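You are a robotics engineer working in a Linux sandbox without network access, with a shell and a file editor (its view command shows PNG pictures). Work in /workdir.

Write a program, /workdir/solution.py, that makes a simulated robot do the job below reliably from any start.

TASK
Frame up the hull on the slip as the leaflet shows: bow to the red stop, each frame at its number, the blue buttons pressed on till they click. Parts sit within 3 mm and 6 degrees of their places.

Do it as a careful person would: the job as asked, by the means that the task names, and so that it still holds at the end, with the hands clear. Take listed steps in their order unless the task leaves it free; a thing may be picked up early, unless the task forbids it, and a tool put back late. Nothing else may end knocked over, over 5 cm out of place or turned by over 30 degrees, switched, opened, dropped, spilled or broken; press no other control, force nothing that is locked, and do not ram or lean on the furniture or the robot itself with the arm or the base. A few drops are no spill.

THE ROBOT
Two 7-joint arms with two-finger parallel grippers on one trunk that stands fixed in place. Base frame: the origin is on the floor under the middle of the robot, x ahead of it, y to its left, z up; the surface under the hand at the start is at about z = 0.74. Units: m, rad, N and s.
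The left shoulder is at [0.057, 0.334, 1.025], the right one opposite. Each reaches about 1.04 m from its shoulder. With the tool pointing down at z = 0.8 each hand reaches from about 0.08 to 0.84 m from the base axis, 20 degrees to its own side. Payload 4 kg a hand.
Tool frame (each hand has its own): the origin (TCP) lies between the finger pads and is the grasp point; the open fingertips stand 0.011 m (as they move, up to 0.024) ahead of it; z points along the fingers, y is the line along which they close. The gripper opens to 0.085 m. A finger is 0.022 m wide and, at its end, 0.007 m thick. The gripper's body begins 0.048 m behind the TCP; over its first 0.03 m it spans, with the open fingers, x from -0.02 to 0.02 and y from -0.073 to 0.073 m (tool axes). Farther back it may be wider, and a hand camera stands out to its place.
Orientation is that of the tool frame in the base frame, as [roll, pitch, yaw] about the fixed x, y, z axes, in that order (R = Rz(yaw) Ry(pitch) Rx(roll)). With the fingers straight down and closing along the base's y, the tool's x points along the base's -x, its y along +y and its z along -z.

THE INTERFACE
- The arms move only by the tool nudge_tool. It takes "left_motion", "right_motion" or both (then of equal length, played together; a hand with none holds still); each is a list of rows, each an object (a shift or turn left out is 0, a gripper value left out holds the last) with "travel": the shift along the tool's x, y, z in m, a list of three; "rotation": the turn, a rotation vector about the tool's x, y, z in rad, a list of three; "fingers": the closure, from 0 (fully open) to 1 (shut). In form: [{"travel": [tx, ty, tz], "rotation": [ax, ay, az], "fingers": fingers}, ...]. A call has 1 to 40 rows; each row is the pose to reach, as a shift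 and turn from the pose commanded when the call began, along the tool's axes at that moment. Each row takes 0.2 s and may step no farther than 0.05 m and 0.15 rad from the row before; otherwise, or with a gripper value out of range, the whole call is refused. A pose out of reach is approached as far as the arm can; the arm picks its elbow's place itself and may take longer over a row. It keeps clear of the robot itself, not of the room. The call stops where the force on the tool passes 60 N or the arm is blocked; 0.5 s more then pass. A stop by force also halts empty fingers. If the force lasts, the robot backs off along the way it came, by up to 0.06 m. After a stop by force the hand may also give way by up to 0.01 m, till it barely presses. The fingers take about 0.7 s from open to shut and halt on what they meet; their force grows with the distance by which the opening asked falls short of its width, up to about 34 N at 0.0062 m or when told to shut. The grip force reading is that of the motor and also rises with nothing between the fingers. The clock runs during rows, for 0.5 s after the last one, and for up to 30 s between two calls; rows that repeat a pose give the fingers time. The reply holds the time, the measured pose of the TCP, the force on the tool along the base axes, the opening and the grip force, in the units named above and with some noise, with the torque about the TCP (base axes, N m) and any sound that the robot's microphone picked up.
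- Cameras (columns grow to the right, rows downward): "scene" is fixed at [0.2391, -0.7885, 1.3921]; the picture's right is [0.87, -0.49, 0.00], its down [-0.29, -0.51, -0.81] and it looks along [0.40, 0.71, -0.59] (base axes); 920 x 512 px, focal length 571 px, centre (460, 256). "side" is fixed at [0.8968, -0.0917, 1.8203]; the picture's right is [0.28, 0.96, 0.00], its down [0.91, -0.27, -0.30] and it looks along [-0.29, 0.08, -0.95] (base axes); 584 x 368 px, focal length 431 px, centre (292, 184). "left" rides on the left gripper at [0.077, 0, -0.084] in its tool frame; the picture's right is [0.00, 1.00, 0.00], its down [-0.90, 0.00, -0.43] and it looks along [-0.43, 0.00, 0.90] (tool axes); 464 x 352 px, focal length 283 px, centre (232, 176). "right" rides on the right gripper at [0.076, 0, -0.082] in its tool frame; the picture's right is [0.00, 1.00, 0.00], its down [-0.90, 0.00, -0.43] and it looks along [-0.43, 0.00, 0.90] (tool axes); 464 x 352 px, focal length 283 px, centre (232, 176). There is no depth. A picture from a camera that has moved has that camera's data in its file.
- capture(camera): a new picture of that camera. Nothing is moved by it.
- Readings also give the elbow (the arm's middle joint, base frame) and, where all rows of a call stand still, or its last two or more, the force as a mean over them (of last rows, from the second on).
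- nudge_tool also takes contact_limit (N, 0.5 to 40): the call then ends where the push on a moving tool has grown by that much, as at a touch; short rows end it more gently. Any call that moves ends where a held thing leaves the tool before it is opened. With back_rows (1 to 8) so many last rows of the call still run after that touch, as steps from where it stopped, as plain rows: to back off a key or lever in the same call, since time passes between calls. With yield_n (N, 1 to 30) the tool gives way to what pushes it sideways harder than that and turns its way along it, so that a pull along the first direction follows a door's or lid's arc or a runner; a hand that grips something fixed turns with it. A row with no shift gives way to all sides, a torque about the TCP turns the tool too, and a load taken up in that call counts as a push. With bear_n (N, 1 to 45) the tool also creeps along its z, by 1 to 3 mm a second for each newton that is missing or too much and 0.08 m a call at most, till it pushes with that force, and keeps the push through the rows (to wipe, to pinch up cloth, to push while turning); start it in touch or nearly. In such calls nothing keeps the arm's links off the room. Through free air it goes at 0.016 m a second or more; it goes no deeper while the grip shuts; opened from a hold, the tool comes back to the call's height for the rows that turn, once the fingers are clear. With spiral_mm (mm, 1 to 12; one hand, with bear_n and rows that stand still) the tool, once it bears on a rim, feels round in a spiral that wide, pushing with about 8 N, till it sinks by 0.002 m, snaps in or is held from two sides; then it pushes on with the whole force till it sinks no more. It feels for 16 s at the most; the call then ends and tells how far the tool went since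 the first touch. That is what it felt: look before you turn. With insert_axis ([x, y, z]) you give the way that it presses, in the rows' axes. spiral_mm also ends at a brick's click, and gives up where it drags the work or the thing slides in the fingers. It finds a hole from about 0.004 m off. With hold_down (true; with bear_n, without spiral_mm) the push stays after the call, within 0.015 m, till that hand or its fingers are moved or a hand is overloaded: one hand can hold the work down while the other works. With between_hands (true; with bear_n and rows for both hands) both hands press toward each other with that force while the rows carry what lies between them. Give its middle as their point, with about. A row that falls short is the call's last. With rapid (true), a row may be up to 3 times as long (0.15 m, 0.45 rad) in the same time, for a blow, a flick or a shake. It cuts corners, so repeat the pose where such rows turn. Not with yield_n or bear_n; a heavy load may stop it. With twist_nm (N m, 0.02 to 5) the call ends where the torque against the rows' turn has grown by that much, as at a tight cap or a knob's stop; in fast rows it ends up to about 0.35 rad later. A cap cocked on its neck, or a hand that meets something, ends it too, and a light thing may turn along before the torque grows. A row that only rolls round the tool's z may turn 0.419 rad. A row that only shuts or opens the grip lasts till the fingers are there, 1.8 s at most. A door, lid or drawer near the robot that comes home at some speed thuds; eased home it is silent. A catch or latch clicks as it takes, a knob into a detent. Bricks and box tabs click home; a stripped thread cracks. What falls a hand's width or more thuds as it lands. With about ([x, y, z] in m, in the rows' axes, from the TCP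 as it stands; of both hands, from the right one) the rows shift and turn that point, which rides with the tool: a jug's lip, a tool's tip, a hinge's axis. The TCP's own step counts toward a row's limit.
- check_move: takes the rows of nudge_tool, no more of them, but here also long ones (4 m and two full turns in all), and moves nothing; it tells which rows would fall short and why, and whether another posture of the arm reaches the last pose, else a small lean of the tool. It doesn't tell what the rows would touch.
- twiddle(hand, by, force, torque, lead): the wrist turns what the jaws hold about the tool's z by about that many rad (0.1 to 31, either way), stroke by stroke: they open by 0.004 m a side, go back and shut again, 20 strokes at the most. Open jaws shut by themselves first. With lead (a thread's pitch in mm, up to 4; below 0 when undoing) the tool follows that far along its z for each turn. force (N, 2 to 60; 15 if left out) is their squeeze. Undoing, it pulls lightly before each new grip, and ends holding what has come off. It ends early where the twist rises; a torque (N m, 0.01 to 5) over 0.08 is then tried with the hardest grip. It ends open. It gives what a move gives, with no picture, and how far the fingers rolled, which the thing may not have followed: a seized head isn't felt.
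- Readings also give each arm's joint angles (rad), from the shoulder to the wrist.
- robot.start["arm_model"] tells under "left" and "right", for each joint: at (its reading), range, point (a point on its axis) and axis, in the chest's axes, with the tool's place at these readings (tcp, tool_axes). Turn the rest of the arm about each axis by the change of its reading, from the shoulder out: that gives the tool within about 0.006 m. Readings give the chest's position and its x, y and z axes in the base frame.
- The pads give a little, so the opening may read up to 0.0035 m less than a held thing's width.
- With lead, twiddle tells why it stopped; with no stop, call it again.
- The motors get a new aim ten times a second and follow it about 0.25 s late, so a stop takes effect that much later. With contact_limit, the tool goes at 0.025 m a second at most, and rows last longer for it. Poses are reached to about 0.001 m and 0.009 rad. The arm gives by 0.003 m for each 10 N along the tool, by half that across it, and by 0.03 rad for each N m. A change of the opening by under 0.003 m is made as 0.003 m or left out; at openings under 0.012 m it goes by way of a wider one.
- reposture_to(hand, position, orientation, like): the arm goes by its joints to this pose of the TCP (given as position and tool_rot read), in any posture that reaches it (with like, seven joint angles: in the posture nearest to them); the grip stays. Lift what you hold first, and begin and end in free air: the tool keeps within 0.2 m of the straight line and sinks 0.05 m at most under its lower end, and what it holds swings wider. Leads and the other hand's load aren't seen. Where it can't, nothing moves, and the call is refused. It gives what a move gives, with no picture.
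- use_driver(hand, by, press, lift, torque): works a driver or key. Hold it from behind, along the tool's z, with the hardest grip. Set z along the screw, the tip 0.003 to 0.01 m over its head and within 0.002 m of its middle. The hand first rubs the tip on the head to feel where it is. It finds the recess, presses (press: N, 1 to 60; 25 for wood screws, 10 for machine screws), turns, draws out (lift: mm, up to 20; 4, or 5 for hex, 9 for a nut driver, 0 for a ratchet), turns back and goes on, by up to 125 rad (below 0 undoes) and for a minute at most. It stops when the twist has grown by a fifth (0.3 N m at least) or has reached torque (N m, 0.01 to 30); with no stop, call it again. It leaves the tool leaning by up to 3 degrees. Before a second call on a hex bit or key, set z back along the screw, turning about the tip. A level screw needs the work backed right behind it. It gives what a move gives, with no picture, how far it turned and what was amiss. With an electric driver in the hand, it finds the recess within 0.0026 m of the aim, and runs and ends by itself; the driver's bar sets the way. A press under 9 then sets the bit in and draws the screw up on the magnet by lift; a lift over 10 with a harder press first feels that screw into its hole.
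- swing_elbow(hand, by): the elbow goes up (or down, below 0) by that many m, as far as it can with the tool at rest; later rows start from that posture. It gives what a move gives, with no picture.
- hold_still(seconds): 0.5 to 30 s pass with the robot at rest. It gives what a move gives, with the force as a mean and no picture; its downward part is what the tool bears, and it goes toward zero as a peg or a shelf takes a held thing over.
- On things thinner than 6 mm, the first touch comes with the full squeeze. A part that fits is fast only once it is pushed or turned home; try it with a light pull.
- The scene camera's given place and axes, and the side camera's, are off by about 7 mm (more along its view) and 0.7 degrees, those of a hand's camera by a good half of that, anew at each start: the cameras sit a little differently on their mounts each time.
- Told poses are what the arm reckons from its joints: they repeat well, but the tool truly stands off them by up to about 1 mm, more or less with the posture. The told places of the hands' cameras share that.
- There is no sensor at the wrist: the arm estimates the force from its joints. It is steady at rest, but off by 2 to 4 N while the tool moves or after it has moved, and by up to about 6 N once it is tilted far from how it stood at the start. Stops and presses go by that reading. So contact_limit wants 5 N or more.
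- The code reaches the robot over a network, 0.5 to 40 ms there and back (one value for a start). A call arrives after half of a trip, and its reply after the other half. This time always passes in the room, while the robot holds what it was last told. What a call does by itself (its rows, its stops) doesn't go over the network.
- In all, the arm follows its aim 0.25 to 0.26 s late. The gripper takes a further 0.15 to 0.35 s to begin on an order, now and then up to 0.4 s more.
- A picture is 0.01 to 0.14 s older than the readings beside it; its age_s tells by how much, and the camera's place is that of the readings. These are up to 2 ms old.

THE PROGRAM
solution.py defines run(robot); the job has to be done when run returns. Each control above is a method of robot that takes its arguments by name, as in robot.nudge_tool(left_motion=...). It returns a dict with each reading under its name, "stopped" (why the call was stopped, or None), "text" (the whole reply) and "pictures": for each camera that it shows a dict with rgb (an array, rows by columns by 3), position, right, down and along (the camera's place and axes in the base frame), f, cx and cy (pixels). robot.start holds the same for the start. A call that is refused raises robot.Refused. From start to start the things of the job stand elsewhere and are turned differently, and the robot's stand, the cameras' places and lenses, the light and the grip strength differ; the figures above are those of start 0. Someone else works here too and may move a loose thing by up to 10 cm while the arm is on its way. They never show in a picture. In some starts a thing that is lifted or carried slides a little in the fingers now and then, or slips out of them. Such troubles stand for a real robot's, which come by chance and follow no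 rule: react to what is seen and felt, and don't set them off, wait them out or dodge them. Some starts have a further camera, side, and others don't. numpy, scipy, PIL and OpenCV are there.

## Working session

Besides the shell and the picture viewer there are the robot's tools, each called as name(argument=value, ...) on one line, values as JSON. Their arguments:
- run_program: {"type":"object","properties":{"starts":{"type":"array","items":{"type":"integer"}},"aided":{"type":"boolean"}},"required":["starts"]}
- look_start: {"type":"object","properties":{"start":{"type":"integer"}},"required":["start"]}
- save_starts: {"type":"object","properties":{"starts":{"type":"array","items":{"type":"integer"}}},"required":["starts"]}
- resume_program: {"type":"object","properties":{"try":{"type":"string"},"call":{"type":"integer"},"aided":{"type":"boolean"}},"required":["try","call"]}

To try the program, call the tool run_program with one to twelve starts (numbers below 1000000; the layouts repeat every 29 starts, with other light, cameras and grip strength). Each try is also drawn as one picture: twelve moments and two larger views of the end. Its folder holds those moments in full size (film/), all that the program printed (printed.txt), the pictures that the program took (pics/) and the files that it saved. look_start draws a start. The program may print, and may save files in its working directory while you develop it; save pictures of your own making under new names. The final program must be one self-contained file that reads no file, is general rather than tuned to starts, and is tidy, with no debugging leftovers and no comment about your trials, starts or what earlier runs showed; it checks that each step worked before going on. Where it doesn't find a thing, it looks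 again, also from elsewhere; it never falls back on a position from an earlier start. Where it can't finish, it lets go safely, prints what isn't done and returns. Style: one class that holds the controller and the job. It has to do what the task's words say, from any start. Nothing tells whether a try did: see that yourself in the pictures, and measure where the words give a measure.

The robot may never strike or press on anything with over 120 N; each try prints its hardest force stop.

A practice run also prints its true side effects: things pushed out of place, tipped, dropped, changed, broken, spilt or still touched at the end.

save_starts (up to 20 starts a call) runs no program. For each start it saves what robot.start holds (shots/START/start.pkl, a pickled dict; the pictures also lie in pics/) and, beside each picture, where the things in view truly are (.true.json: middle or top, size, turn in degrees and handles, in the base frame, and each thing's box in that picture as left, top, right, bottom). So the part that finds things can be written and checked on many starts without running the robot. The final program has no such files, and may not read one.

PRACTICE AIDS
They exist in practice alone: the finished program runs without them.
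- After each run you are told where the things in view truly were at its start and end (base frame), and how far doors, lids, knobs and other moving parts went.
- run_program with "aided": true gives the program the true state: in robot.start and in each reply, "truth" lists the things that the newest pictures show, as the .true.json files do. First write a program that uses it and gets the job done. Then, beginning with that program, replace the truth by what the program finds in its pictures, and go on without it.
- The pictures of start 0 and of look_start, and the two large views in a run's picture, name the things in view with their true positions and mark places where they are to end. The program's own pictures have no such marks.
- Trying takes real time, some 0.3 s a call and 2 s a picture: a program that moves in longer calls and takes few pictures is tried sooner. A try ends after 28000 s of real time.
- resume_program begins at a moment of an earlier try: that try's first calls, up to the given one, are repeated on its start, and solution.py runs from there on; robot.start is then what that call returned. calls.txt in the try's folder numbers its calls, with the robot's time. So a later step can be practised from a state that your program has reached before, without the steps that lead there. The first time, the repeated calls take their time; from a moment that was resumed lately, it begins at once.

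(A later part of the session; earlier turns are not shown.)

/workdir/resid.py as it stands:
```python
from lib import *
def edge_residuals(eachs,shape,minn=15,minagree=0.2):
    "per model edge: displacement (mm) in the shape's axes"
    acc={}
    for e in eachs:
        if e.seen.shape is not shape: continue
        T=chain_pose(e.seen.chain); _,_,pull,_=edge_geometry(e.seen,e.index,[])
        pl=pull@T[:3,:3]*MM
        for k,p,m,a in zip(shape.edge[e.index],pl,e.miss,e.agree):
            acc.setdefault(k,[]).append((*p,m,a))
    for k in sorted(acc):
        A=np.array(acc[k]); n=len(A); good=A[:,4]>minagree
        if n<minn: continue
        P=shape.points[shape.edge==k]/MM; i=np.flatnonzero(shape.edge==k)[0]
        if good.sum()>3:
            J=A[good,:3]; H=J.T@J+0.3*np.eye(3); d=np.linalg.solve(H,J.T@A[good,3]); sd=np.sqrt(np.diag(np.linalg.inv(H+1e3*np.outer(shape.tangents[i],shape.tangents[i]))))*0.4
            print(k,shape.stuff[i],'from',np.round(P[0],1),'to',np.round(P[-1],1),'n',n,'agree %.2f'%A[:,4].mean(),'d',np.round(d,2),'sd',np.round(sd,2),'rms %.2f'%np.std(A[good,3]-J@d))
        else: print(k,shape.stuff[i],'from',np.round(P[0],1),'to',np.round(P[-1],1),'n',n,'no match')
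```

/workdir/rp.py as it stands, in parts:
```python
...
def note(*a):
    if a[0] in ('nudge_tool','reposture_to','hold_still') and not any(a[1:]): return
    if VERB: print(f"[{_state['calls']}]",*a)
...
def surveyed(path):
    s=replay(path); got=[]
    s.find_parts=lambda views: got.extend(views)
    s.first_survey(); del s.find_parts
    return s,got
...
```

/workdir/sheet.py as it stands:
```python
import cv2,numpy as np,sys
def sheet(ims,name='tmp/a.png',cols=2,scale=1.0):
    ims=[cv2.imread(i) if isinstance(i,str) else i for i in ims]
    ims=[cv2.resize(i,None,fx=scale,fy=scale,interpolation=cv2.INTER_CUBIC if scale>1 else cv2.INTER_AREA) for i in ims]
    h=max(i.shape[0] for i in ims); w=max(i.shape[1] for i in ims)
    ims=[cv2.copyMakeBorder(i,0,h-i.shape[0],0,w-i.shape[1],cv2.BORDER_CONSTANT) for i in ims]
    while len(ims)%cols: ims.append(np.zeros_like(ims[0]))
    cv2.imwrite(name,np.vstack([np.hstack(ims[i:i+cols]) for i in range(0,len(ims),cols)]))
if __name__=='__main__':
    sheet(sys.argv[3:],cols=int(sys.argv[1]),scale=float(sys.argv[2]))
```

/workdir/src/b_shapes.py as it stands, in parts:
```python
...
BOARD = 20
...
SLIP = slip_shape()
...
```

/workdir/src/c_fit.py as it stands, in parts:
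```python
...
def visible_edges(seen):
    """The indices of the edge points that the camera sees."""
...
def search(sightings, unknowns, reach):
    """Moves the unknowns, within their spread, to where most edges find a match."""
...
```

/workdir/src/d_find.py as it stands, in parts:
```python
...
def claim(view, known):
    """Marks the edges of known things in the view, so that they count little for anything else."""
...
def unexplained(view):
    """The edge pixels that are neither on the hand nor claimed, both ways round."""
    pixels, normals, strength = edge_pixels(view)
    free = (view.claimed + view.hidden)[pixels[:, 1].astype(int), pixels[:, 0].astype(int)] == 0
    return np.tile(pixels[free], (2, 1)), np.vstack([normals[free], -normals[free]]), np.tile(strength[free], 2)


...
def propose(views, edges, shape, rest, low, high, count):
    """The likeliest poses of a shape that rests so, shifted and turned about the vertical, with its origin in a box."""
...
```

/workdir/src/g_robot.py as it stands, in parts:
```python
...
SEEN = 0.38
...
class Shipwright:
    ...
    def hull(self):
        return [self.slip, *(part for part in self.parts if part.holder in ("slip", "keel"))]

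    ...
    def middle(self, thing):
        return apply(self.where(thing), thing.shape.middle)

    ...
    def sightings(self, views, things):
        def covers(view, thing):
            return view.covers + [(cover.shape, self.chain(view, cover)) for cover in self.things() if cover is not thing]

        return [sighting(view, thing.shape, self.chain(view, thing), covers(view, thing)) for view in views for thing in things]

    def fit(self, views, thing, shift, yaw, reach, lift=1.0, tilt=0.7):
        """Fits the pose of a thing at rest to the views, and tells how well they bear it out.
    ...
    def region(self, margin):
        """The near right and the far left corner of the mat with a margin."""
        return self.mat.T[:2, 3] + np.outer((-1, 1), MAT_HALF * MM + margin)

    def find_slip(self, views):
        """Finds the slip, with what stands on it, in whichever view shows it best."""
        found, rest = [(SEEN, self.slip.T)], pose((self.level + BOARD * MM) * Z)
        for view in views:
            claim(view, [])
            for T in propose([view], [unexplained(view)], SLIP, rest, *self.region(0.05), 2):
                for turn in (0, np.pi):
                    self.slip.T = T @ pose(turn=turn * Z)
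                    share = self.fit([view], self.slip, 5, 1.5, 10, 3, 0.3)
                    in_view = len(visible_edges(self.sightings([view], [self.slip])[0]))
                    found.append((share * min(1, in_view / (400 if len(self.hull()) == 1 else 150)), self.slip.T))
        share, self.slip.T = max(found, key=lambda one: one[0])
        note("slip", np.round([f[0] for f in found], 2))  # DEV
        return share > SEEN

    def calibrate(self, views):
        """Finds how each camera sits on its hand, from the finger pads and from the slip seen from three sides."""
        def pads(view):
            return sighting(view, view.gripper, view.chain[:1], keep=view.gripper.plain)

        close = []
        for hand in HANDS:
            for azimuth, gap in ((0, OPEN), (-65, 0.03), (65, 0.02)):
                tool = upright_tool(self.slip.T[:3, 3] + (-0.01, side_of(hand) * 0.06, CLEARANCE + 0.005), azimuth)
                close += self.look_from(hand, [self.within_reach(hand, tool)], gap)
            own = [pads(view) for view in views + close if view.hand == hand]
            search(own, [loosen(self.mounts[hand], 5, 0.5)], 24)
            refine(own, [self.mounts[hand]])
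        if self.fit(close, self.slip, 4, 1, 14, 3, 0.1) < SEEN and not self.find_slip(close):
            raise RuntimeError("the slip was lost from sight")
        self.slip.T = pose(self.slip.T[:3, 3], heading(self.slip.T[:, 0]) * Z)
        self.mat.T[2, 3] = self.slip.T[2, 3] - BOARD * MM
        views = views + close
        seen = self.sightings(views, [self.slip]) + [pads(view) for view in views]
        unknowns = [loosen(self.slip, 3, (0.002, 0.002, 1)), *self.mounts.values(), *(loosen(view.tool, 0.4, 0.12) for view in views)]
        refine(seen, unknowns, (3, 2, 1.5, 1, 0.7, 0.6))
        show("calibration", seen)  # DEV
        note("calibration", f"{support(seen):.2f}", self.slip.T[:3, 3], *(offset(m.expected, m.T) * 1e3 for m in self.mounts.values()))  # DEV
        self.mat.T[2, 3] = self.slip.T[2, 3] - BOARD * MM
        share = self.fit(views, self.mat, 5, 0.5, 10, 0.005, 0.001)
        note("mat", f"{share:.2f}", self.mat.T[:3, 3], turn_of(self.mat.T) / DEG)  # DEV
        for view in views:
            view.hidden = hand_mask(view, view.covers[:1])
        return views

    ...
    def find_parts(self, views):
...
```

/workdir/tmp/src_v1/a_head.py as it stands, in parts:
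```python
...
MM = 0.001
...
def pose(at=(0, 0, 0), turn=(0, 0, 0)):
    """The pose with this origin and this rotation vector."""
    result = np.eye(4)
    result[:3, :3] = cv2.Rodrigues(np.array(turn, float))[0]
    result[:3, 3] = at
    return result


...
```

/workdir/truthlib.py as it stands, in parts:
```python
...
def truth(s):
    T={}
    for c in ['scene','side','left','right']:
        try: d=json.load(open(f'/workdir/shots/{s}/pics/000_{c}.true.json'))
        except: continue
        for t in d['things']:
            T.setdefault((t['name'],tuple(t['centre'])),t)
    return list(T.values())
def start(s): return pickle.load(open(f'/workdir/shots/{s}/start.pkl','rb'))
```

```bash
cd /workdir && sed -n 420,830p src/g_robot.py; cat dev_tail.py; cat rp.py fake.py truthlib.py
```

```text
        tools = [vantage(middle, azimuth, 45, 0.22) @ inverse(self.mounts[hand].T) for azimuth in (0, 70, -70, 125, -125, 35, -35)]
        views = list(itertools.islice(self.look_from(hand, tools), 3))
        spots = np.vstack([middle, *(blue_spots(view, middle[2]) for view in views)])[1:]
        spots = spots[np.linalg.norm(spots - middle, axis=1) < 0.018]
        middle, found = np.median(spots, axis=0) if len(spots) else middle, []
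        for turn in [np.eye(4), *(pose(turn=yaw * DEG * Z) @ pose(turn=90 * DEG * X) for yaw in range(0, 180, 45))]:
            button.T, button.holder = pose(middle) @ turn @ pose(-BUTTON.middle), None
            self.fit(views, button, 4, 15, 14, 5, 1)
            found.append((self.fit(views, button, 1.5, 5, 6, 1.5, 1), button.T))
        share, button.T = max(found, key=lambda one: one[0])
        note("examine", np.round([f[0] for f in found], 2), self.middle(button), button.T[:3, 2])  # DEV
        self.confirm(button, share)
        ends = [(*darkness_of_end(view, button.T, height), height) for view in views for height in (0, BUTTON_HEIGHT * MM)]
        _, darkness, height = max(ends)
        note("ends", np.round([end for end in ends if end[0] > 0.2], 2).tolist())  # DEV
        if (darkness > 0.3) != (height == 0):
            button.T = button.T @ turned(np.pi * X, BUTTON.middle)

    def identify(self, part, views):
        """Makes sure by its outline that this is the frame that it was taken for."""
        place, part.T, part.holder = self.where(part), None, None
        rivals = [frame for frame in self.parts if frame.kind == "frame" and frame.holder is None]
        shares = [self.fit(views, Record(shape=frame.shape, T=place, holder=None), 2, 0.5, 5, 0.3, 0.1) for frame in rivals]
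        best = rivals[np.argmax(np.add(shares, [0.03 * (frame is part) for frame in rivals]))]
        note("identify", *(f"{frame.name[-1]}:{share:.2f}" for frame, share in zip(rivals, shares)))  # DEV
        part.T, best.T = best.T, place
        if best is not part:
            raise RuntimeError(f"that was {best.name}")

    # ------------------------------------------------------------ planning

    def holds(self, part, at, grasps=None, hands=HANDS):
        """The ways in which an arm can hold the part at that pose and rise from there, with how awkward each is."""
        found = []
        for twin, grasp in itertools.product(part.shape.twins, grasps or part.grasps):
            tool = at @ twin @ grasp.T
            if tool[2, 2] > -0.45 or abs(tool[2, 1]) > 0.4:
                continue
            above = self.aloft(tool, hand_bodies(tool, 0) + [(part.shape, at)])
            for hand in hands:
                low = posture(self.arms[hand], tool)
                high = None if low is None else posture(self.arms[hand], above)
                if high is not None:
                    cost = max(strain(low), strain(high)) + 2 * np.arccos(min(-tool[2, 2], 1)) + 3 * abs(tool[2, 1])
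                    found.append(Record(hand=hand, grasp=grasp, twin=twin, at=at, tool=tool, joints=low, cost=cost, room={}))
        return found

    def has_room(self, part, hold, gap):
        """Whether the hand, opened so far, can come down to the part."""
        if gap not in hold.room:
            points = np.vstack([apply(T, shape.wire) for shape, T in hand_bodies(hold.tool, gap)])
            floor = self.level - MAT_THICKNESS * MM * ~self.on_mat(points, 2 * MM)
            hands = (hand_bodies(raised(hold.tool, up), gap) for up in (0, 0.02, 0.05))
            hold.room[gap] = (points[:, 2] > floor - 0.8 * MM).all() and not any(clash(hand, self.obstacles(part), 1.5 * MM) for hand in hands)
        return hold.room[gap]

    def risk(self, part, take):
        """What speaks against taking the part so: a try that failed, and stands or the like under the fingers."""
        points = apply(take.tool, gripper_shape(take.grasp.opening).wire)
        points = points[(points[:, 2] < self.level + 0.014) & self.on_mat(points, -5 * MM)]
        clutter = np.count_nonzero(at_grid(self.bare, points) == 0) / 15
        again = sum(np.abs(take.tool - tool).max() < 0.02 for tool in part.tried)
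        return take.grasp.cost + min(clutter, 3) + 3 * again

    def takes(self, part):
        found = self.holds(part, self.where(part))
        for take in found:
            take.cost += self.risk(part, take)
        return found

    def pairs(self, part, takes, puts):
        """The pairs of holds by which one hand can take the part and put it, the easiest first."""
        def cost(pair):
            return pair[0].cost + pair[1].cost + 0.15 * np.abs(pair[0].joints - pair[1].joints).max()

        same = [(take, put) for take in takes for put in puts if take.hand == put.hand and take.grasp is put.grasp]
        for take, put in sorted(same, key=cost):
            if self.has_room(part, take, take.grasp.opening) and self.has_room(part, put, put.grasp.width + RELEASE):
                yield take, put

    def plan_handover(self, part, takes, puts):
        """How one hand can take a plate and offer it to the other one in a grasp that seats it:
        the take, the offering tool's pose, and the other hand's grasp and twin."""
        ways = []
        for take, azimuth, x in itertools.product(takes, (0, -40, 40, 140, -140), (0.45, 0.55)):
            lean = pose(turn=-side_of(take.hand) * np.sign(np.cos(azimuth * DEG)) * -45 * DEG * X)
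            offer = upright_tool([x, 0, self.level + 0.26], azimuth) @ lean
            giver = posture(self.arms[take.hand], offer)
            for put, twin in itertools.product(puts, part.shape.twins) if giver is not None else ():
                tool = offer @ inverse(take.grasp.T) @ twin @ put.grasp.T
                if put.hand != take.hand and tool[2, 2] < -0.5 and abs(tool[:3, 2] @ offer[:3, 2]) < 0.2:
                    ways.append((take.cost + put.cost + put.grasp.cost + strain(giver) + abs(azimuth) / 100, take, offer, put, twin, tool))
        for _, take, offer, put, twin, tool in sorted(ways, key=lambda way: way[0]):
            line = [tool @ pose(-distance * Z) for distance in (0, 0.03, 0.09)]
            if (all(posture(self.arms[put.hand], one) is not None for one in line)
                    and not any(clash(hand_bodies(one, put.grasp.opening), hand_bodies(offer, take.grasp.opening), 4 * MM) for one in line)
                    and self.has_room(part, take, take.grasp.opening) and self.has_room(part, put, put.grasp.width + RELEASE)):
                return take, offer, put.grasp, twin
        return None

    def free_places(self, part, turn):
        """Poses in which the part, turned so, rests on bare mat with room around it; near ones first."""
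        clear = cv2.erode(self.bare, np.ones((11, 11), np.uint8))
        spots = GRID[::10, ::10][clear[::10, ::10] > 0]
        spots = spots[self.on_mat(spots, -0.04)]
        near = (self.middle(part) + self.mat.T[:3, 3]) / 2
        for spot in sorted(spots, key=lambda spot: np.linalg.norm(spot - near)):
            for yaw in range(0, 360, 30):
                at = pose(spot, yaw * DEG * Z) @ resting(part.shape, turn, self.level)
                if at_grid(clear, apply(at, part.shape.wire)).all() and not clash([(part.shape, at)], self.obstacles(part), 0.03):
                    yield at

    def plan_set_down(self, part, takes, puts):
        """How to take the part and set it down so that it can be seated from there, or else be turned on."""
        found = []
        for turn in (0 * X, 90 * DEG * X) if part.kind == "button" else (0 * X,):
            for at in itertools.islice(self.free_places(part, turn), 72):
                there = self.holds(part, at)
                first = next(self.pairs(part, takes, there), None)
                second = first and next(self.pairs(part, there, puts), None)
                if first:
                    found.append((sum(hold.cost for hold in first) + (sum(hold.cost for hold in second) if second else 20), first))
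        return min(found, key=lambda one: one[0], default=(0, None))[1]

    def watching_poses(self, hand, part):
        """Tool poses from which the free hand's camera sees the held part well, the best first."""
        at, worker = self.where(part), hand_bodies(self.tool(other(hand)), self.gap(other(hand)))
        target, points = self.middle(part) - part.depth / 3 * Z, apply(at, part.shape.points[::5])
        rated = []
        for azimuth, slant, distance in itertools.product(range(0, 360, 20), (55, 42), (0.27, 0.34)):
            camera = vantage(target, azimuth, slant, distance)
            facing = abs(at[:3, 1] @ camera[:3, 2]) if part.kind in ("keel", "frame", "stringer") else 0.7
            tool = camera @ inverse(self.mounts[hand].T)
            joints = posture(self.arms[hand], tool)
            if joints is not None and facing > 0.3:
                hidden = np.any([blocked(shape, T, points, camera[:3, 3]) for shape, T in worker + self.obstacles()[:-1]], axis=0)
                own_side = side_of(hand) * np.sin(azimuth * DEG)
                rated.append((3 * hidden.mean() - min(facing, 0.7) + 3 * distance + 0.3 * (strain(joints) - own_side), tool))
        return [tool for _, tool in sorted(rated, key=lambda one: one[0])]

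    def watch(self, hand, part):
        """Brings the free hand to where it sees the held part and stays clear of the other hand's way up and down."""
        worker = self.tool(other(hand))
        ways = [body for height in (-0.08, -0.04, 0, 0.04) for body in self.carried(other(hand), raised(worker, height))]
        for tool in self.watching_poses(hand, part):
            if not clash(hand_bodies(tool, OPEN), ways, 0.03) and self.can_travel(hand, tool):
                self.travel(hand, tool)
                self.fingers(hand, OPEN)
                return True
        note("NO WATCH")  # DEV
        return False

    # ------------------------------------------------------------ taking, handing over and setting down

    def find_again(self, part, views):
        """Fits a part that is about to be taken to close views of it."""
        before = self.where(part)  # DEV
        unsure = (3, 3) if "deck" in part.kind else (1.5, 0.7)
        share = self.fit(views, part, 4, 10 if part.kind == "button" else 2, 12, *unsure)
        note("close look", part.name, f"{share:.2f} ({part.share:.2f} {part.weakest:.2f})", np.round(offset(before, self.where(part)) * 1e3, 1))  # DEV
        self.confirm(part, share)

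    def grip(self, hand, part, grasp):
        """Shuts the fingers on the part, which the pads then centre and square."""
        self.fingers(hand, 0)
        note("pinched", self.gap(hand), self.reading[hand + "_contact_force"], np.round(offset(self.where(part) @ grasp.T, self.tool(hand)) * 1e3, 1))  # DEV
        if not -3 * MM < self.gap(hand) - grasp.width < 1.5 * MM:
            self.fingers(hand, grasp.opening)
            return False
        self.give(part, hand)
        centred = inverse(grasp.T)
        shift, turn = (part.T - centred)[:3, 3], turn_of(part.T @ grasp.T)
        part.T, part.grasp = pose(shift * (1, 0, 1)) @ turned(turn * Y, centred[:3, 3]) @ centred, grasp
        return True

    def take(self, part, take):
        hand, grasp = take.hand, take.grasp
        note("=====", part.name, hand, f"cost {take.cost:.1f}", self.reading["clock"])  # DEV
        part.T = part.T @ take.twin
        part.tried.append(take.tool)
        above = self.aloft(take.tool, hand_bodies(take.tool, 0))
        views = list(self.look_from(hand, [above @ pose(0.09 * Y), above @ pose(-0.09 * Y), above]))
        if np.linalg.norm((self.tool(hand) - above)[:3, 3]) > 0.01:
            raise RuntimeError(f"the {hand} arm cannot get over it")
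        self.find_again(part, views)
        if part.kind == "frame":
            self.identify(part, views)
        self.fingers(hand, grasp.opening)
        top = apply(self.where(part), part.shape.corners)[:, 2].max()
        clear = top + 8 * MM - lowest(hand_bodies(self.where(part) @ grasp.T, grasp.opening))
        if self.move(hand, raised(self.where(part) @ grasp.T, clear), guard=8):
            self.lose(part, "something is in the way over it")
        self.find_again(part, [*views[-2:], self.look(hand)])
        tool = self.where(part) @ grasp.T
        self.settle(hand, raised(tool, clear))
        if self.move(hand, tool, guard=7, step=4 * MM) and self.tool(hand)[2, 3] > tool[2, 3] + 2.5 * MM:
            raise RuntimeError("the fingers met something beside it")
        if not self.grip(hand, part, grasp):
            self.confirm(part, 0)
        self.move(hand, raised(self.tool(hand), 0.02), step=5 * MM)

    def hand_over(self, part, offer, grasp, twin):
        giver, taker = part.holder, other(part.holder)
        self.travel(giver, offer)
        part.T = part.T @ twin
        self.fingers(taker, grasp.opening)
        self.travel(taker, self.where(part) @ grasp.T @ pose(-0.09 * Z))
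        try:
            self.move(taker, self.where(part) @ grasp.T @ pose(-0.035 * Z))
            views = [self.look(taker), self.look(giver)]
            seen = self.sightings(views, [part])
            for k, view in enumerate(views):
                search(seen[k:k + 1], [loosen(part, (2, 1.5, 1), 1)], 10)
                refine(seen[k:k + 1], [part])
            refine(seen, [part])
            show("hand over", seen)  # DEV
            note("hand over", *(f"{support([one]):.2f}" for one in seen))  # DEV
            self.settle(taker, self.where(part) @ grasp.T @ pose(-0.035 * Z))
            own = part.grasp
            if self.move(taker, self.where(part) @ grasp.T, guard=6, step=4 * MM) or not self.grip(taker, part, grasp):
                raise RuntimeError("the other hand did not get it")
            self.fingers(giver, own.opening)
        finally:
            empty = taker if part.holder != taker else giver
            self.move(empty, self.tool(empty) @ pose(-0.09 * Z), step=0.015)
        self.park(giver)

    def set_down(self, part, at):
        hand, tool = part.holder, at @ inverse(part.T)
        self.park(other(hand))
        self.travel(hand, self.aloft(tool, self.carried(hand, tool)))
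        self.move(hand, raised(tool, 0.012), guard=6)
        self.move(hand, raised(tool, -1.5 * MM), guard=5, step=2 * MM)
        self.give(part, None)
        self.fingers(hand, part.grasp.opening)
        self.rise(hand)

    def put_away(self, part):
        """Sets a held part down on the mat, upright if the grasp allows."""
        grasp = Record(**{**vars(part.grasp), "T": inverse(part.T)})
        for turn in (0 * X, 90 * DEG * X, -90 * DEG * X):
            for at in itertools.islice(self.free_places(part, turn), 60):
                for put in sorted(self.holds(part, at, [grasp], [part.holder]), key=lambda put: put.cost):
                    if self.has_room(part, put, grasp.opening):
                        return self.set_down(part, at @ put.twin)
        raise RuntimeError("there is no place to set it down")

    # ------------------------------------------------------------ seating

    def observe(self, part, hand, watching):
        """Measures the hull and the part, in the hand or just let go, with the hand's camera and the watching one."""
        views = [self.look(hand)] + ([self.look(other(hand))] if watching else [])
        before = self.slip.T, part.T  # DEV
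        hull = self.sightings(views, [thing for thing in self.hull() if thing is not part])
        for lost in (False, True):
            unknowns = [loosen(self.slip, (1.5, 1.5, 0.7), (0.002, 0.002, 0.3)), *(loosen(view.tool, 0.8, 0.2) for view in views[1:])]
            if part is not self.keel:
                unknowns.append(loosen(self.keel, (0.05, 0.01, 0.005), (1.5, 0.002, 0.005)))
            search(hull, unknowns, 8)
            refine(hull, unknowns)
            if support(hull) > 0.8 * SEEN:
                break
            if lost or self.fit(views, self.slip, 10, 3, 25, 0.5, 0.01) < SEEN and not self.find_slip(views):
                raise RuntimeError("the slip is not where it was")
        seen, believed = self.sightings(views, [part]), part.T
        closing = np.abs(part.T[1, :3]) * (part.holder == hand)
        for scale, reach in ((1, 14), (3, 30)):
            part.T = believed
            search(seen, [loosen(part, scale * (3 - 2.8 * closing), scale * (0.5 + 3 * closing))], reach)
            refine(hull + seen, [part, *unknowns])
            share = max(support([one]) for one in seen)
            if share > SEEN:
                break
        show("observe " + part.name, hull + seen)  # DEV
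        note("observe", part.name, f"hull {support(hull):.2f} part", *(f"{support([one]):.2f}" for one in seen), "slip", np.round(offset(before[0], self.slip.T)[[0, 1, 2, 5]] * 1e3, 1), "part", np.round(offset(before[1], part.T) * 1e3, 1), "keel", np.round(offset(self.keel.seat, self.keel.T)[[0, 1, 3]] * 1e3, 1) if part is not self.keel else "")  # DEV
        return share

    def misfit(self, part):
        """How far the part's middle is from its seat, and by what angle it is turned from it."""
        at, seat = self.where(part), self.goal(part)
        shift = np.linalg.norm(apply(at, part.shape.middle) - apply(seat, part.shape.middle))
        if part.kind == "button":
            return shift, np.arccos(np.clip(at[:3, 2] @ seat[:3, 2], -1, 1))
        turns = [offset(seat @ twin, at)[3:] for twin in part.shape.twins]
        return shift, min(np.linalg.norm(turn * (0.4 if part.kind == "stringer" else 1, 1, 1)) for turn in turns)

    def lean(self):
        return abs(offset(self.keel.seat, self.keel.T)[3])

    def stand_up(self, hand):
        """Rights the hull, which can lean in its groove, by the part that the hand still holds."""
        lean, leaning = self.lean(), self.where(self.keel)
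        self.keel.T = pose(self.keel.T[:3, 3], heading(self.keel.T[:, 0]) * Z)
        if lean > 0.7 * DEG:
            self.move(hand, self.where(self.keel) @ inverse(leaning) @ self.tool(hand), guard=10, step=1 * MM)

    def press(self, hand, clicks):
        """Presses ever harder, by the spring of the arm, till there is a click."""
        for depth in (5, 9, 13, 17):
            if self.clicks == clicks:
                levels = [*range(1, depth + 1), depth, depth, depth / 2, 0]
                self.follow(hand, [raised(self.tool(hand), -level * MM) for level in levels])
                note("pressed", depth, self.clicks)  # DEV
        return self.clicks > clicks

    def insert(self, part, twin, watching):
        """Lowers the held part into its seat by sight and by feel. Where it meets something, it lifts and looks again."""
        hand, clicks = part.holder, self.clicks
        for shift in ((0, 0), (0, 0), (0.9, 0), (-0.9, 0), (0, 0.9), (0, -0.9)):
            self.observe(part, hand, watching)
            tool = pose(self.slip.T[:3, :2] @ shift * MM) @ self.goal(part) @ twin @ inverse(part.T)
            self.settle(hand, raised(tool, part.depth + HOVER))
            self.settle(hand, raised(tool, part.depth + 4 * MM))
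            note("aimed", np.round((self.tool(hand) - tool)[:3, 3] * 1e3, 1), np.round(offset(tool, self.tool(hand))[3:] * 1e3, 1))  # DEV
            self.move(hand, raised(tool, -1.5 * MM), guard=8, step=2 * MM)
            short = self.tool(hand)[2, 3] - tool[2, 3]
            note("lowered", np.round((self.tool(hand) - tool)[:3, 3] * 1e3, 1), self.reading[hand + "_contact_force"])  # DEV
            if short < 4.5 * MM and self.press(hand, clicks) if part.kind == "button" else short < 2 * MM:
                return
            self.observe(part, hand, watching)  # DEV
            self.move(hand, raised(self.tool(hand), part.depth + HOVER - short), step=5 * MM)
        raise RuntimeError("it does not go in")

    def seat(self, part):
        """Carries the held part to its place, seats it, lets go and looks whether it sits."""
        hand, grasp = part.holder, Record(**{**vars(part.grasp), "T": inverse(part.T)})
        puts = sorted(self.holds(part, self.goal(part), [grasp], [hand]), key=lambda put: put.cost + 0.15 * np.abs(put.joints - self.joints(hand)).max())
        put = next((put for put in puts if self.has_room(part, put, grasp.width + RELEASE / 2)), None)
        if put is None:
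            return self.put_away(part)
        self.travel(hand, self.aloft(put.tool, self.carried(hand, put.tool)))
        if self.move(hand, raised(put.tool, part.depth + HOVER), guard=8):
            raise RuntimeError("something is in the way over the hull")
        watching = self.watch(other(hand), part)
        self.insert(part, put.twin, watching)
        if part.kind == "button":
            self.observe(part, hand, watching)
        self.give(part, "slip" if part is self.keel else "keel")
        self.stand_up(hand)
        self.fingers(hand, grasp.width + RELEASE)
        self.move(hand, raised(self.tool(hand), 0.06), step=0.015)
        self.fingers(hand, 0.06)
        share = self.observe(part, hand, watching)
        shift, turn = self.misfit(part)
        note("seated", part.name, f"{share:.2f} {shift / MM:.1f} mm {turn / DEG:.1f} deg")  # DEV
        part.seated = part.kind == "button" or share > SEEN and shift < 2.6 * MM and turn < 5 * DEG
        if part.seated:
            play = offset(part.seat, part.T @ inverse(put.twin))
            part.T = part.seat @ pose(np.clip(play[:3], -0.6 * MM, 0.6 * MM) * (1, 1, 0), play[5] * Z * (part.kind == "frame"))
        self.park(other(hand))

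    # ------------------------------------------------------------ the job

    def fetch(self, part):
        """Takes the part in a grasp that can seat it; if there is none, moves it to where there is one."""
        if not self.choose(part):
            self.survey(part)
        if part.kind == "button":
            self.examine(part)
        takes, puts = self.takes(part), self.holds(part, self.goal(part))
        direct = next(self.pairs(part, takes, puts), None)
        if direct:
            return self.take(part, direct[0])
        handover = self.plan_handover(part, takes, puts)
        if handover:
            self.take(part, handover[0])
            return self.hand_over(part, *handover[1:])
        detour = self.plan_set_down(part, takes, puts)
        if detour is None:
            self.confirm(part, 0)
        self.take(part, detour[0])
        self.set_down(part, detour[1].at @ detour[1].twin)

    def clear_hands(self):
        for step in (self.rise, self.park):
            for hand in sorted(HANDS, key=lambda hand: len(self.held(hand))):
                step(hand)

    def fit_in(self, part):
        for _ in range(TRIES):
            try:
                if part.holder not in HANDS:
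                    self.fetch(part)
                if part.holder in HANDS:
                    self.seat(part)
            except RuntimeError as trouble:
                print(f"{part.name}: {trouble}")
                self.clear_hands()
            if part.seated:
                return True
        return False

    def build(self):
        self.first_survey()
        for part in self.parts:
            if not self.fit_in(part):
                break
        self.clear_hands()
        print("not done:", [part.name for part in self.parts if not part.seated])


def run(robot):
    Shipwright(robot).build()


# ---- development only
import pickle as _pickle, time as _time, traceback as _tb
np.set_printoptions(suppress=True, linewidth=220, precision=3)
_state = {'calls': 0}
def note(*a):
    if a[0] in ('nudge_tool', 'reposture_to', 'hold_still') and not any(a[1:]): return
    print(f"[{_state['calls']}]", *a)
def show(name, seen): pass
class Recorder:
    def __init__(self, robot):
        self._r = robot; self.start = robot.start; self.Refused = robot.Refused; self.log = [('start', {}, robot.start)]
    def __getattr__(self, name):
        f = getattr(self._r, name)
        def call(**kw):
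            _state['calls'] += 1
            try: r = f(**kw)
            except self._r.Refused as e:
                self.log.append((name, kw, {'refused': str(e)})); raise
            k = dict(r)
            if k.get('pictures'): k['pictures'] = {c: {**p, 'rgb': cv2.imencode('.png', np.asarray(p['rgb']))[1]} for c, p in k['pictures'].items()}
            self.log.append((name, kw, k)); return r
        return call
def run(robot):
    r = Recorder(robot); t = _time.process_time(); s = Shipwright(r)
    try: s.build()
    except Exception: print(_tb.format_exc())
    finally: _pickle.dump(r.log, open('rec.pkl', 'wb'))
    print('cpu', round(_time.process_time() - t), 'calls', _state['calls'], 'left', [p.name for p in s.parts if not p.seated]); print('\n' * 0 + ' ' * 2450 + 'END')
"""offline helpers: state at the end of the first survey's pictures of a recorded run"""
exec(open('/workdir/lib.py').read())
_state={'calls':0}
VERB=True
def note(*a):
    if a[0] in ('nudge_tool','reposture_to','hold_still') and not any(a[1:]): return
    if VERB: print(f"[{_state['calls']}]",*a)
SHOWN=[]
def show(name,seen): SHOWN.append((name,seen,_state['calls']))
from fake import Replay,Done
from truthlib import truth
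def replay(path,stop=None):
    r=Replay(path,stop); s=Shipwright(r); r.owner=s; r.state=_state; return s
def surveyed(path):
    s=replay(path); got=[]
    s.find_parts=lambda views: got.extend(views)
    s.first_survey(); del s.find_parts
    return s,got
def overlay(s,views,things,name='tmp/a.png',cols=3,scale=2,box=None):
    seen=s.sightings(views,things)
    refine(seen,[loosen(Record(T=np.eye(4)),1,1)],(1,))
    sheet([draw(v,LAST,scale,box,flip=False) for v in views],name,cols)
    return seen
# kinematic stand-in for quick checks of the code's flow on recorded pictures: replays a recorded run
import pickle,sys,numpy as np,cv2
class Done(BaseException): pass
class Replay:
    class Refused(Exception): pass
    def __init__(s,path,stop=None): s.log=pickle.load(open(path+'/rec.pkl','rb')); s.start=s.log[0][2]; s.i=0; s.stop=stop
    def __getattr__(s,name):
        def call(**kw):
            if name=='capture':
                j=next((j for j in range(s.i+1,len(s.log)) if s.log[j][0]=='capture'),None)
                if j is None or (s.stop and j>s.stop): raise Done()
                if s.log[j][1]['camera']!=kw['camera']: print('DIVERGED at',j); raise Done()
                if j!=s.i+1:
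                    s.owner.reading=[l[2] for l in s.log[:j] if 'left_position' in l[2]][-1]
                s.i=j; r=dict(s.log[j][2]); r['pictures']={c:{**p,'rgb':cv2.imdecode(p['rgb'],1)} for c,p in r['pictures'].items()}
                s.state['calls']=j; return r
            if s.i+1>=len(s.log) or (s.stop and s.i>=s.stop): raise Done()
            if s.log[s.i+1][0]!=name: s.state['calls']=s.i; return [l[2] for l in s.log[:s.i+1] if 'left_position' in l[2]][-1]
            s.i+=1; s.state['calls']=s.i; r=s.log[s.i][2]
            if 'refused' in r: raise s.Refused(r['refused'])
            return r
        return call
import json,pickle
def truth(s):
    T={}
    for c in ['scene','side','left','right']:
        try: d=json.load(open(f'/workdir/shots/{s}/pics/000_{c}.true.json'))
        except: continue
        for t in d['things']:
            T.setdefault((t['name'],tuple(t['centre'])),t)
    return list(T.values())
def start(s): return pickle.load(open(f'/workdir/shots/{s}/start.pkl','rb'))
```

```bash
cd /workdir && cat lib.py | head -60; cat t14.py; ls runs
```

```text
import glob as _g, pickle, sys, time
for _f in sorted(_g.glob('/workdir/src/[a-y]_*.py')):
    exec(compile(open(_f).read(),_f,'exec'),globals())
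np.set_printoptions(suppress=True,linewidth=200,precision=3)
from sheet import sheet
def draw(view,each,scale=3,box=None,flip=True,gamma=0.8):
    im=(255*(view.rgb[...,::-1]/255.)**gamma).astype('u1')
    im=cv2.resize(im,None,fx=scale,fy=scale,interpolation=cv2.INTER_CUBIC)
    allp=[]
    for e in each:
        if e.seen.view is not view: continue
        px=edge_geometry(e.seen,e.index,[])[0]; allp.append(px)
        for p,a in zip(px,e.agree):
            q=((p+0.5)*scale-0.5)*16
            cv2.circle(im,(int(q[0]),int(q[1])),20,(0,255,255) if a>0.35 else (255,0,255) if a>0.12 else (0,0,255),-1,cv2.LINE_AA,4)
    if box=='auto' and allp:
        p=np.vstack(allp); lo=np.maximum(p.min(0)-12,0).astype(int); hi=(p.max(0)+12).astype(int); box=(lo[0],lo[1],hi[0],hi[1])
    if box and box!='auto': im=im[box[1]*scale:box[3]*scale,box[0]*scale:box[2]*scale]
    return im[::-1,::-1].copy() if flip else im
def tool_of(read,h):
    T=pose(read[h+'_position']); T[:3,:3]=Rotation.from_euler('xyz',read[h+'_tool_rot']).as_matrix(); return T
def rview(view,T,xr,yr,res=0.125,step=10,gamma=0.8,gain=1):
    "T: camera <- plane (x right, y down), mm ranges"
    xs=np.arange(xr[0],xr[1],res); ys=np.arange(yr[0],yr[1],res)
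    XX,YY=np.meshgrid(xs,ys); P=apply(T,np.stack([XX,YY,0*XX],-1)*MM)
    im=cv2.remap(view.rgb[...,::-1].copy(),project(view,P).astype('f'),None,cv2.INTER_CUBIC)
    im=(255*np.clip(im*gain/255,0,1)**gamma).astype('u1'); ov=im.copy()
    for x in range(int(np.ceil(xr[0]/step))*step,xr[1],step):
        u=int(round((x-xr[0])/res)); cv2.line(ov,(u,0),(u,im.shape[0]),(255,0,255),1)
        for i in(im,ov): cv2.putText(i,str(x),(u+2,12),0,0.42,(0,255,255),1)
    for y in range(int(np.ceil(yr[0]/step))*step,yr[1],step):
        u=int(round((y-yr[0])/res)); cv2.line(ov,(0,u),(im.shape[1],u),(255,0,255),1)
        for i in(im,ov): cv2.putText(i,str(y),(2,u-2),0,0.42,(0,255,255),1)
    return cv2.addWeighted(im,0.65,ov,0.35,0)
M0=pose([0.077,0,-0.0848],[-0.3488,-0.3488,1.543])
exec(open('rp.py').read())
exec(open('resid.py').read().replace('from lib import *',''))
for r in sys.argv[1:]:
    print('=====',r); s,views=surveyed('runs/'+r)
    print('keel-rel'); seen=s.sightings(views,[s.mat]); refine(seen,[loosen(s.mat,0.001,0.001)],(3,)); edge_residuals(LAST,MAT,10,0.05)
003_start9
004_start8
005_start8
006_start8
007_start0
008_start1
008_start12
008_start15
008_start17
008_start18
008_start23
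008_start26
008_start3
008_start5
008_start6
008_start7
008_start9
009_start8
010_start8
011_start8
012_start18
012_start27
012_start3
012_start5
012_start7
012_start9
```

```bash
cd /workdir && python - <<'EOF'
import re
p='src/g_robot.py'; s=open(p).read()
a=s.index('    def find_slip(self, views):'); b=s.index('    def calibrate(self, views):')
s=s[:a]+'''    def find_slip(self, views):
        """Finds the slip, with what stands on it. Each view offers places, and all views judge the likeliest."""
        def judge(T, judges):
            fits = []
            for view in judges:
                self.slip.T = T
                share = self.fit([view], self.slip, 5, 1.5, 10, 3, 0.3)
                seen = self.sightings([view], self.hull())
                fits.append((share, sum(len(visible_edges(one)) for one in seen), self.slip.T))
            share = sum(share * count for share, count, _ in fits) / max(sum(count for _, count, _ in fits), 400)
            return share, max(fits, key=lambda one: one[0] * one[1])[2]

        before, rest, offers = self.slip.T, pose((self.level + BOARD * MM) * Z), []
        for view in views:
            claim(view, [])
            for T in propose([view], [unexplained(view)], SLIP, rest, *self.region(0.05), 2):
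                offers += [judge(T @ pose(turn=turn * Z), [view]) for turn in (0, np.pi)]
        likeliest = [T for _, T in sorted(offers, key=lambda one: -one[0])[:3]]
        likeliest += [T @ pose(stations * 38 * MM * X) for T in likeliest[:1] for stations in (-1, 1)]
        found = [judge(T, views) for T in likeliest]
        note("slip", np.round([f[0] for f in offers], 2), np.round([f[0] for f in found], 2))  # DEV
        share, self.slip.T = max([(SEEN, before), *found], key=lambda one: one[0])
        return share > SEEN

'''+s[b:]
open(p,'w').write(s)
EOF
cat > t15.py <<'EOF'
exec(open('rp.py').read())
import re
def start_truth(path):
    n=int(re.search(r'start(\d+)',path).group(1))%29
    return truth(n)
for r in sys.argv[1:]:
    print('=====',r); t=time.time(); s,views=surveyed('runs/'+r); print('t',time.time()-t)
    t=time.time(); s.find_parts(views); print('t',time.time()-t)
    tr=start_truth(r)
    for p in s.parts:
        if p.T is None: print('MISSING',p.name); continue
        m=s.middle(p); k=min(tr,key=lambda t:np.linalg.norm(np.array(t['centre'])-m))
        d=np.linalg.norm(np.array(k['centre'])-m)
        if d>0.006 or not (p.kind in k['name'].replace('_',' ') or 'deck' in k['name']): print('  OFF',p.name,m,k['name'],k['centre'])
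    pickle.dump((s.slip.T,s.mat.T,s.bare,[p.T for p in s.parts],[m.T for m in s.mounts.values()]),open('tmp/state_%s.pkl'%r,'wb'))
EOF
(python t15.py 012_start18 012_start27 012_start3 > tmp/o1.txt 2>&1 &) ; python t15.py 012_start5 012_start7 012_start9 011_start8 > tmp/o2.txt 2>&1; sleep 5; cat tmp/o1.txt tmp/o2.txt | cut -c1-220
```

```text
===== 012_start18
[20] slip [ 0.08  0.49  0.17  0.18  0.19  0.2   0.18  0.2   0.26  0.31  0.53  0.31  0.22  0.01  0.09  0.09  0.04  0.14 -0.21 -0.23  0.09  0.1   0.05  0.18] [0.4  0.46 0.26 0.35 0.56]
[44] calibration 0.77 [ 0.576 -0.056  0.768] [ 1.316  1.177  6.957 -9.651  6.857 -8.895] [ 0.521 -6.972 -1.939 -4.137  1.14   1.877]
[44] mat 0.71 [ 0.465 -0.085  0.748] [-0.    -0.     0.063]
t 15.829082727432251
[44]   found keel 0.62 [ 0.429 -0.088  0.786] [ -0.  -0. -90.]
[44]   found aft deck 0.79 [ 0.424 -0.403  0.767] [ -0.2  -0.  -89.9]
[44]   found fore deck 0.77 [ 0.604 -0.429  0.763] [ -4.9  10.8 -49.3]
[44]   found frame 5 0.70 [0.527 0.179 0.773] [  -0.     0.7 -180. ]
[44]   found frame 2 0.69 [0.527 0.222 0.773] [-0.  -0.1  0.1]
[44]   found frame 7 0.69 [0.527 0.265 0.773] [-0.4 -0.3  0.1]
[44]   found frame 6 0.68 [0.403 0.222 0.773] [  -0.4    0.1 -179.9]
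[44]   found frame 3 0.68 [0.403 0.179 0.773] [-0.1 -0.1  0.2]
[44]   found frame 1 0.67 [0.403 0.265 0.773] [-0.1  0.   0.3]
[44]   found frame 8 0.67 [0.403 0.307 0.773] [-0.4  0.7  0. ]
[44]   found frame 4 0.64 [0.527 0.308 0.773] [   0.6    0.1 -179.8]
[44]   found port stringer 0.71 [ 0.338 -0.112  0.755] [ 0.4  0.5 89. ]
[44]   found starboard stringer 0.61 [ 0.389 -0.08   0.755] [ 0.3  0.4 90. ]
[44]   found aft button 3 [ 0.302 -0.475  0.752]
[44]   found fore button 3 [ 0.298 -0.451  0.752]
t 34.57643961906433
===== 012_start27
[20] slip [0.79 0.22 0.26 0.28 0.04 0.11 0.12 0.15 0.38 0.26 0.54 0.31 0.57 0.1  0.38 0.65 0.11 0.14 0.13 0.02 0.11 0.05 0.18 0.32] [0.77 0.48 0.56 0.5  0.55]
[44] calibration 0.77 [0.587 0.065 0.768] [ 0.852  2.194  4.269 -1.371  0.749 -6.807] [ 1.457  4.38   7.578  3.764  2.161 -6.52 ]
[44] mat 0.73 [0.515 0.065 0.748] [-0.   -0.   -0.02]
t 18.17799735069275
[44]   found keel 0.57 [0.479 0.062 0.786] [ -0.   -0.1 -90. ]
[44]   found aft deck 0.59 [ 0.473 -0.253  0.767] [ -0.8  -0.5 -89.7]
[44]   found fore deck 0.60 [ 0.637 -0.325  0.765] [ -10.6    4.7 -169.9]
[44]   found frame 3 0.72 [0.453 0.328 0.773] [-0.2  0.2  0.3]
[44]   found frame 2 0.70 [0.577 0.371 0.774] [-0.3 -0.2  0. ]
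[44]   found frame 7 0.70 [0.577 0.414 0.774] [-0.3 -0.4 -0.1]
[44]   found frame 1 0.70 [0.453 0.414 0.774] [0.1 0.3 0.4]
[44]   found frame 5 0.69 [0.577 0.328 0.774] [ -0.3  -0.3 179.9]
[44]   found frame 4 0.66 [0.577 0.457 0.774] [   0.2   -0.1 -180. ]
[44]   found frame 6 0.66 [0.453 0.371 0.774] [   0.4    0.1 -179.9]
[44]   found frame 8 0.63 [0.453 0.457 0.774] [-1.1  0.5  0.1]
[44]   found port stringer 0.61 [0.439 0.07  0.755] [-0.1 -0.  90. ]
[44]   found starboard stringer 0.44 [0.363 0.035 0.754] [ 1.  -0.6 89.9]
[44]   found aft button 4 [ 0.357 -0.179  0.752]
[44]   found fore button 3 [ 0.372 -0.319  0.752]
t 34.462605476379395
  OFF starboard stringer [0.363 0.035 0.754] stringer [0.355, 0.023, 0.748]
===== 012_start3
[20] slip [0.74 0.19 0.25 0.23 0.12 0.12 0.11 0.11 0.21 0.22 0.37 0.27 0.42 0.02 0.27 0.68 0.11 0.04 0.1  0.09 0.19 0.25 0.21 0.1 ] [0.74 0.43 0.49 0.45 0.52]
[44] calibration 0.74 [0.487 0.015 0.768] [-3.142 -0.778 -2.76  -6.053  6.254  7.863] [-2.402  2.92   9.419  2.232 -4.184 -8.233]
[44] mat 0.69 [0.415 0.015 0.748] [-0.   -0.    0.01]
t 14.12726879119873
[44]   found keel 0.58 [0.379 0.012 0.786] [ -0.2  -0.  -90. ]
[44]   found aft deck 0.76 [ 0.373 -0.303  0.767] [ -0.5  -0.3 -89.9]
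[44]   found fore deck 0.72 [ 0.543 -0.336  0.766] [ -14.6   -1.2 -173.6]
[44]   found frame 3 0.64 [0.353 0.278 0.774] [  -0.5   -0.9 -179.7]
[44]   found frame 1 0.64 [0.353 0.364 0.774] [-0.4  0.2  0.4]
[44]   found frame 2 0.63 [0.477 0.321 0.774] [-0.7 -0.4 -0.4]
[44]   found frame 7 0.63 [0.477 0.364 0.775] [-0.5 -0.1 -0.4]
[44]   found frame 4 0.61 [0.477 0.407 0.774] [ -0.3   0.  179.9]
[44]   found frame 5 0.61 [0.477 0.278 0.775] [-0.3 -0.2 -0.3]
[44]   found frame 6 0.60 [0.353 0.321 0.774] [-0.1 -0.2  0.1]
[44]   found frame 8 0.59 [0.353 0.406 0.774] [-1.   0.4 -0.2]
[44]   found port stringer 0.67 [0.359 0.303 0.756] [  0.7  -0.3 179.5]
[44]   found starboard stringer 0.65 [0.339 0.02  0.755] [ 0.4  0.5 90. ]
[44]   found aft button 3 [ 0.286 -0.333  0.752]
[44]   found fore button 3 [ 0.256 -0.316  0.752]
t 30.974939107894897
===== 012_start5
[20] slip [0.77 0.19 0.16 0.07 0.17 0.1  0.1  0.12 0.35 0.22 0.16 0.12 0.43 0.19 0.29 0.7  0.11 0.11 0.17 0.12 0.27 0.13 0.1  0.1 ] [0.76 0.46 0.62 0.46 0.59]
[44] calibration 0.76 [0.637 0.115 0.768] [-3.13  -4.413 11.758 -3.359  1.635  5.905] [  3.343   2.13    2.722 -12.231   4.099  -0.438]
[44] mat 0.70 [0.565 0.115 0.748] [-0.    -0.     0.059]
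t 16.170958518981934
[44]   found keel 0.63 [0.529 0.112 0.786] [  0.   -0.1 -90. ]
[44]   found aft deck 0.79 [ 0.534 -0.223  0.767] [-0.4  0.2 95.1]
[44]   found fore deck 0.74 [ 0.705 -0.22   0.762] [ -6.6  11.9 -55.6]
[44]   found frame 1 0.68 [0.503 0.464 0.773] [-0.3  0.1  0.4]
[44]   found frame 3 0.67 [0.503 0.378 0.773] [-0.2  0.1  0.3]
[44]   found frame 4 0.67 [0.627 0.507 0.774] [-0.1 -0.   0.1]
[44]   found frame 7 0.65 [0.627 0.464 0.774] [   0.4   -0.7 -179.9]
[44]   found frame 8 0.65 [0.502 0.507 0.774] [-0.3  0.7  0.3]
[44]   found frame 5 0.64 [0.627 0.378 0.774] [ -0.1  -0.6 180. ]
[44]   found frame 2 0.64 [0.627 0.421 0.774] [-0.4 -0.   0.1]
[44]   found frame 6 0.61 [0.503 0.421 0.774] [   0.3    0.7 -179.7]
[44]   found port stringer 0.66 [0.489 0.12  0.755] [-0.   0.1 90. ]
[44]   found starboard stringer 0.65 [0.452 0.12  0.755] [ 0.8  0.9 90. ]
[44]   found aft button 4 [ 0.408 -0.228  0.752]
[44]   found fore button 3 [ 0.407 -0.267  0.752]
t 33.63326144218445
===== 012_start7
[20] slip [0.73 0.2  0.21 0.38 0.13 0.2  0.13 0.15 0.25 0.35 0.16 0.16 0.44 0.2  0.33 0.69 0.15 0.11 0.16 0.15 0.22 0.36 0.08 0.13] [0.77 0.48 0.48 0.5  0.54]
[44] calibration 0.78 [0.587 0.115 0.768] [-0.063  2.656 -3.737 -7.134 -5.384 -7.741] [-4.8   -0.881  2.074  5.008 -2.475 -4.596]
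[44] mat 0.72 [0.515 0.115 0.748] [-0.    -0.     0.019]
t 12.94573163986206
[44]   found keel 0.62 [0.479 0.112 0.786] [ -0.2  -0.  -90. ]
[44]   found aft deck 0.76 [ 0.473 -0.204  0.767] [ -0.4   0.1 -89.9]
[44]   found fore deck 0.73 [ 0.659 -0.271  0.763] [6.2 1.6 5.7]
[44]   found frame 7 0.70 [0.577 0.464 0.774] [-0.5 -0.3 -0.1]
[44]   found frame 1 0.70 [0.453 0.463 0.773] [-0.1  0.   0.2]
[44]   found frame 2 0.68 [0.577 0.421 0.774] [-0.4 -0.4 -0.1]
[44]   found frame 3 0.67 [0.453 0.378 0.774] [-0.2  0.   0.2]
[44]   found frame 5 0.67 [0.577 0.378 0.774] [ -0.3  -0.1 179.8]
[44]   found frame 6 0.66 [0.453 0.421 0.774] [   0.2    0.3 -179.9]
[44]   found frame 8 0.66 [0.453 0.506 0.773] [-0.6  0.6  0. ]
[44]   found frame 4 0.63 [0.577 0.507 0.774] [0.1 0.1 0.1]
[44]   found port stringer 0.48 [0.403 0.029 0.756] [ 0.8  1.3 90.8]
[44]   found starboard stringer 0.48 [0.515 0.055 0.756] [ 0.3  0.4 85.9]
[44]   found aft button 2 [ 0.366 -0.313  0.752]
[44]   found fore button 2 [ 0.343 -0.176  0.752]
t 32.20385789871216
===== 012_start9
[20] slip [ 0.5   0.15  0.32  0.3   0.1   0.11  0.1   0.12  0.27  0.18  0.2   0.15  0.26  0.21  0.07  0.19  0.13  0.15  0.09 -0.16  0.19  0.22  0.08  0.02] [0.51 0.28 0.32 0.73 0.43]
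[44] calibration 0.73 [0.614 0.086 0.768] [ 1.295 -2.238  2.782 -8.807 -0.817 -4.331] [  2.364   0.921 -11.297  -7.6     0.126  -2.807]
[44] mat 0.68 [0.514 0.065 0.748] [0.    0.    0.002]
t 14.611016035079956
[44]   found keel 0.56 [0.479 0.062 0.786] [ -0.2   0.3 -90. ]
[44]   found aft deck 0.78 [ 0.473 -0.253  0.767] [ -0.6   0.2 -89.9]
[44]   found fore deck 0.80 [ 0.603 -0.257  0.767] [ -0.   -0.1 -89.9]
[44]   found frame 2 0.60 [0.577 0.371 0.774] [-0.5 -0.  -0.4]
[44]   found frame 1 0.60 [0.453 0.414 0.774] [-0.3 -0.5 -0.1]
[44]   found frame 5 0.59 [0.577 0.328 0.774] [ -0.4   0.1 179.6]
[44]   found frame 8 0.59 [0.453 0.457 0.774] [  0.6   1.  179.9]
[44]   found frame 4 0.59 [0.577 0.457 0.774] [ 0.2 -0.1 -0.2]
[44]   found frame 7 0.58 [0.577 0.413 0.774] [-0.8 -0.2 -0.3]
[44]   found frame 3 0.58 [0.453 0.328 0.774] [-0.9  0.1 -0.1]
[44]   found frame 6 0.57 [0.453 0.371 0.774] [   0.5   -1.8 -179.9]
[44]   found port stringer 0.59 [0.439 0.07  0.756] [ 1.1  0.9 89.9]
[44]   found starboard stringer 0.66 [0.333 0.312 0.744] [61.6 75.2 78.7]
[44]   found aft button 2 [ 0.356 -0.317  0.752]
[44]   found fore button 2 [ 0.359 -0.189  0.752]
t 37.98159337043762
===== 011_start8
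[20] slip [ 0.73  0.3   0.27  0.25  0.15  0.24  0.12  0.14  0.39  0.29  0.24  0.24  0.41  0.02  0.29  0.66  0.14  0.09  0.24  0.24  0.17  0.12 -0.1  -0.04] [0.73 0.44 0.48 0.5  0.51]
[47] calibration 0.75 [0.487 0.015 0.767] [-4.045  2.761 -5.672  6.805  4.015 -1.115] [ 0.432 -3.528  5.16   5.548 -0.155 -6.205]
[47] mat 0.68 [0.415 0.015 0.747] [-0.    -0.     0.068]
t 7.858816385269165
[47]   found keel 0.56 [0.379 0.012 0.785] [ -0.   -0.1 -90. ]
[47]   found aft deck 0.73 [ 0.373 -0.303  0.766] [ -0.9   0.1 -89.9]
[47]   found fore deck 0.71 [ 0.503 -0.307  0.766] [ -0.9   0.1 -90.2]
[47]   found frame 1 0.66 [0.352 0.364 0.773] [-0.3  0.6  0.6]
[47]   found frame 2 0.65 [0.476 0.321 0.773] [-0.8 -0.1 -0.1]
[47]   found frame 7 0.64 [0.476 0.364 0.773] [-0.6 -0.3 -0.2]
[47]   found frame 3 0.64 [0.352 0.278 0.773] [-0.6  0.3  0.5]
[47]   found frame 6 0.64 [0.352 0.321 0.774] [   0.1   -0.1 -179.7]
[47]   found frame 5 0.62 [0.476 0.278 0.773] [ -0.3   0.6 179.8]
[47]   found frame 4 0.55 [0.476 0.407 0.773] [ 0.1 -0.1  0. ]
[47]   found frame 8 0.51 [0.352 0.407 0.773] [-0.5  1.1  0.5]
[47]   found port stringer 0.62 [ 0.277 -0.042  0.754] [ 2.2  1.4 71.4]
[47]   found starboard stringer 0.62 [0.338 0.02  0.754] [ 0.4  0.8 90.1]
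[47]   found aft button 3 [ 0.527 -0.116  0.751]
[47]   found fore button 3 [ 0.282 -0.351  0.751]
t 20.628692865371704
  OFF aft button [ 0.527 -0.116  0.751] building slip [0.487, 0.015, 0.763]
  OFF fore button [ 0.282 -0.351  0.751] deck button [0.286, -0.348, 0.755]
```

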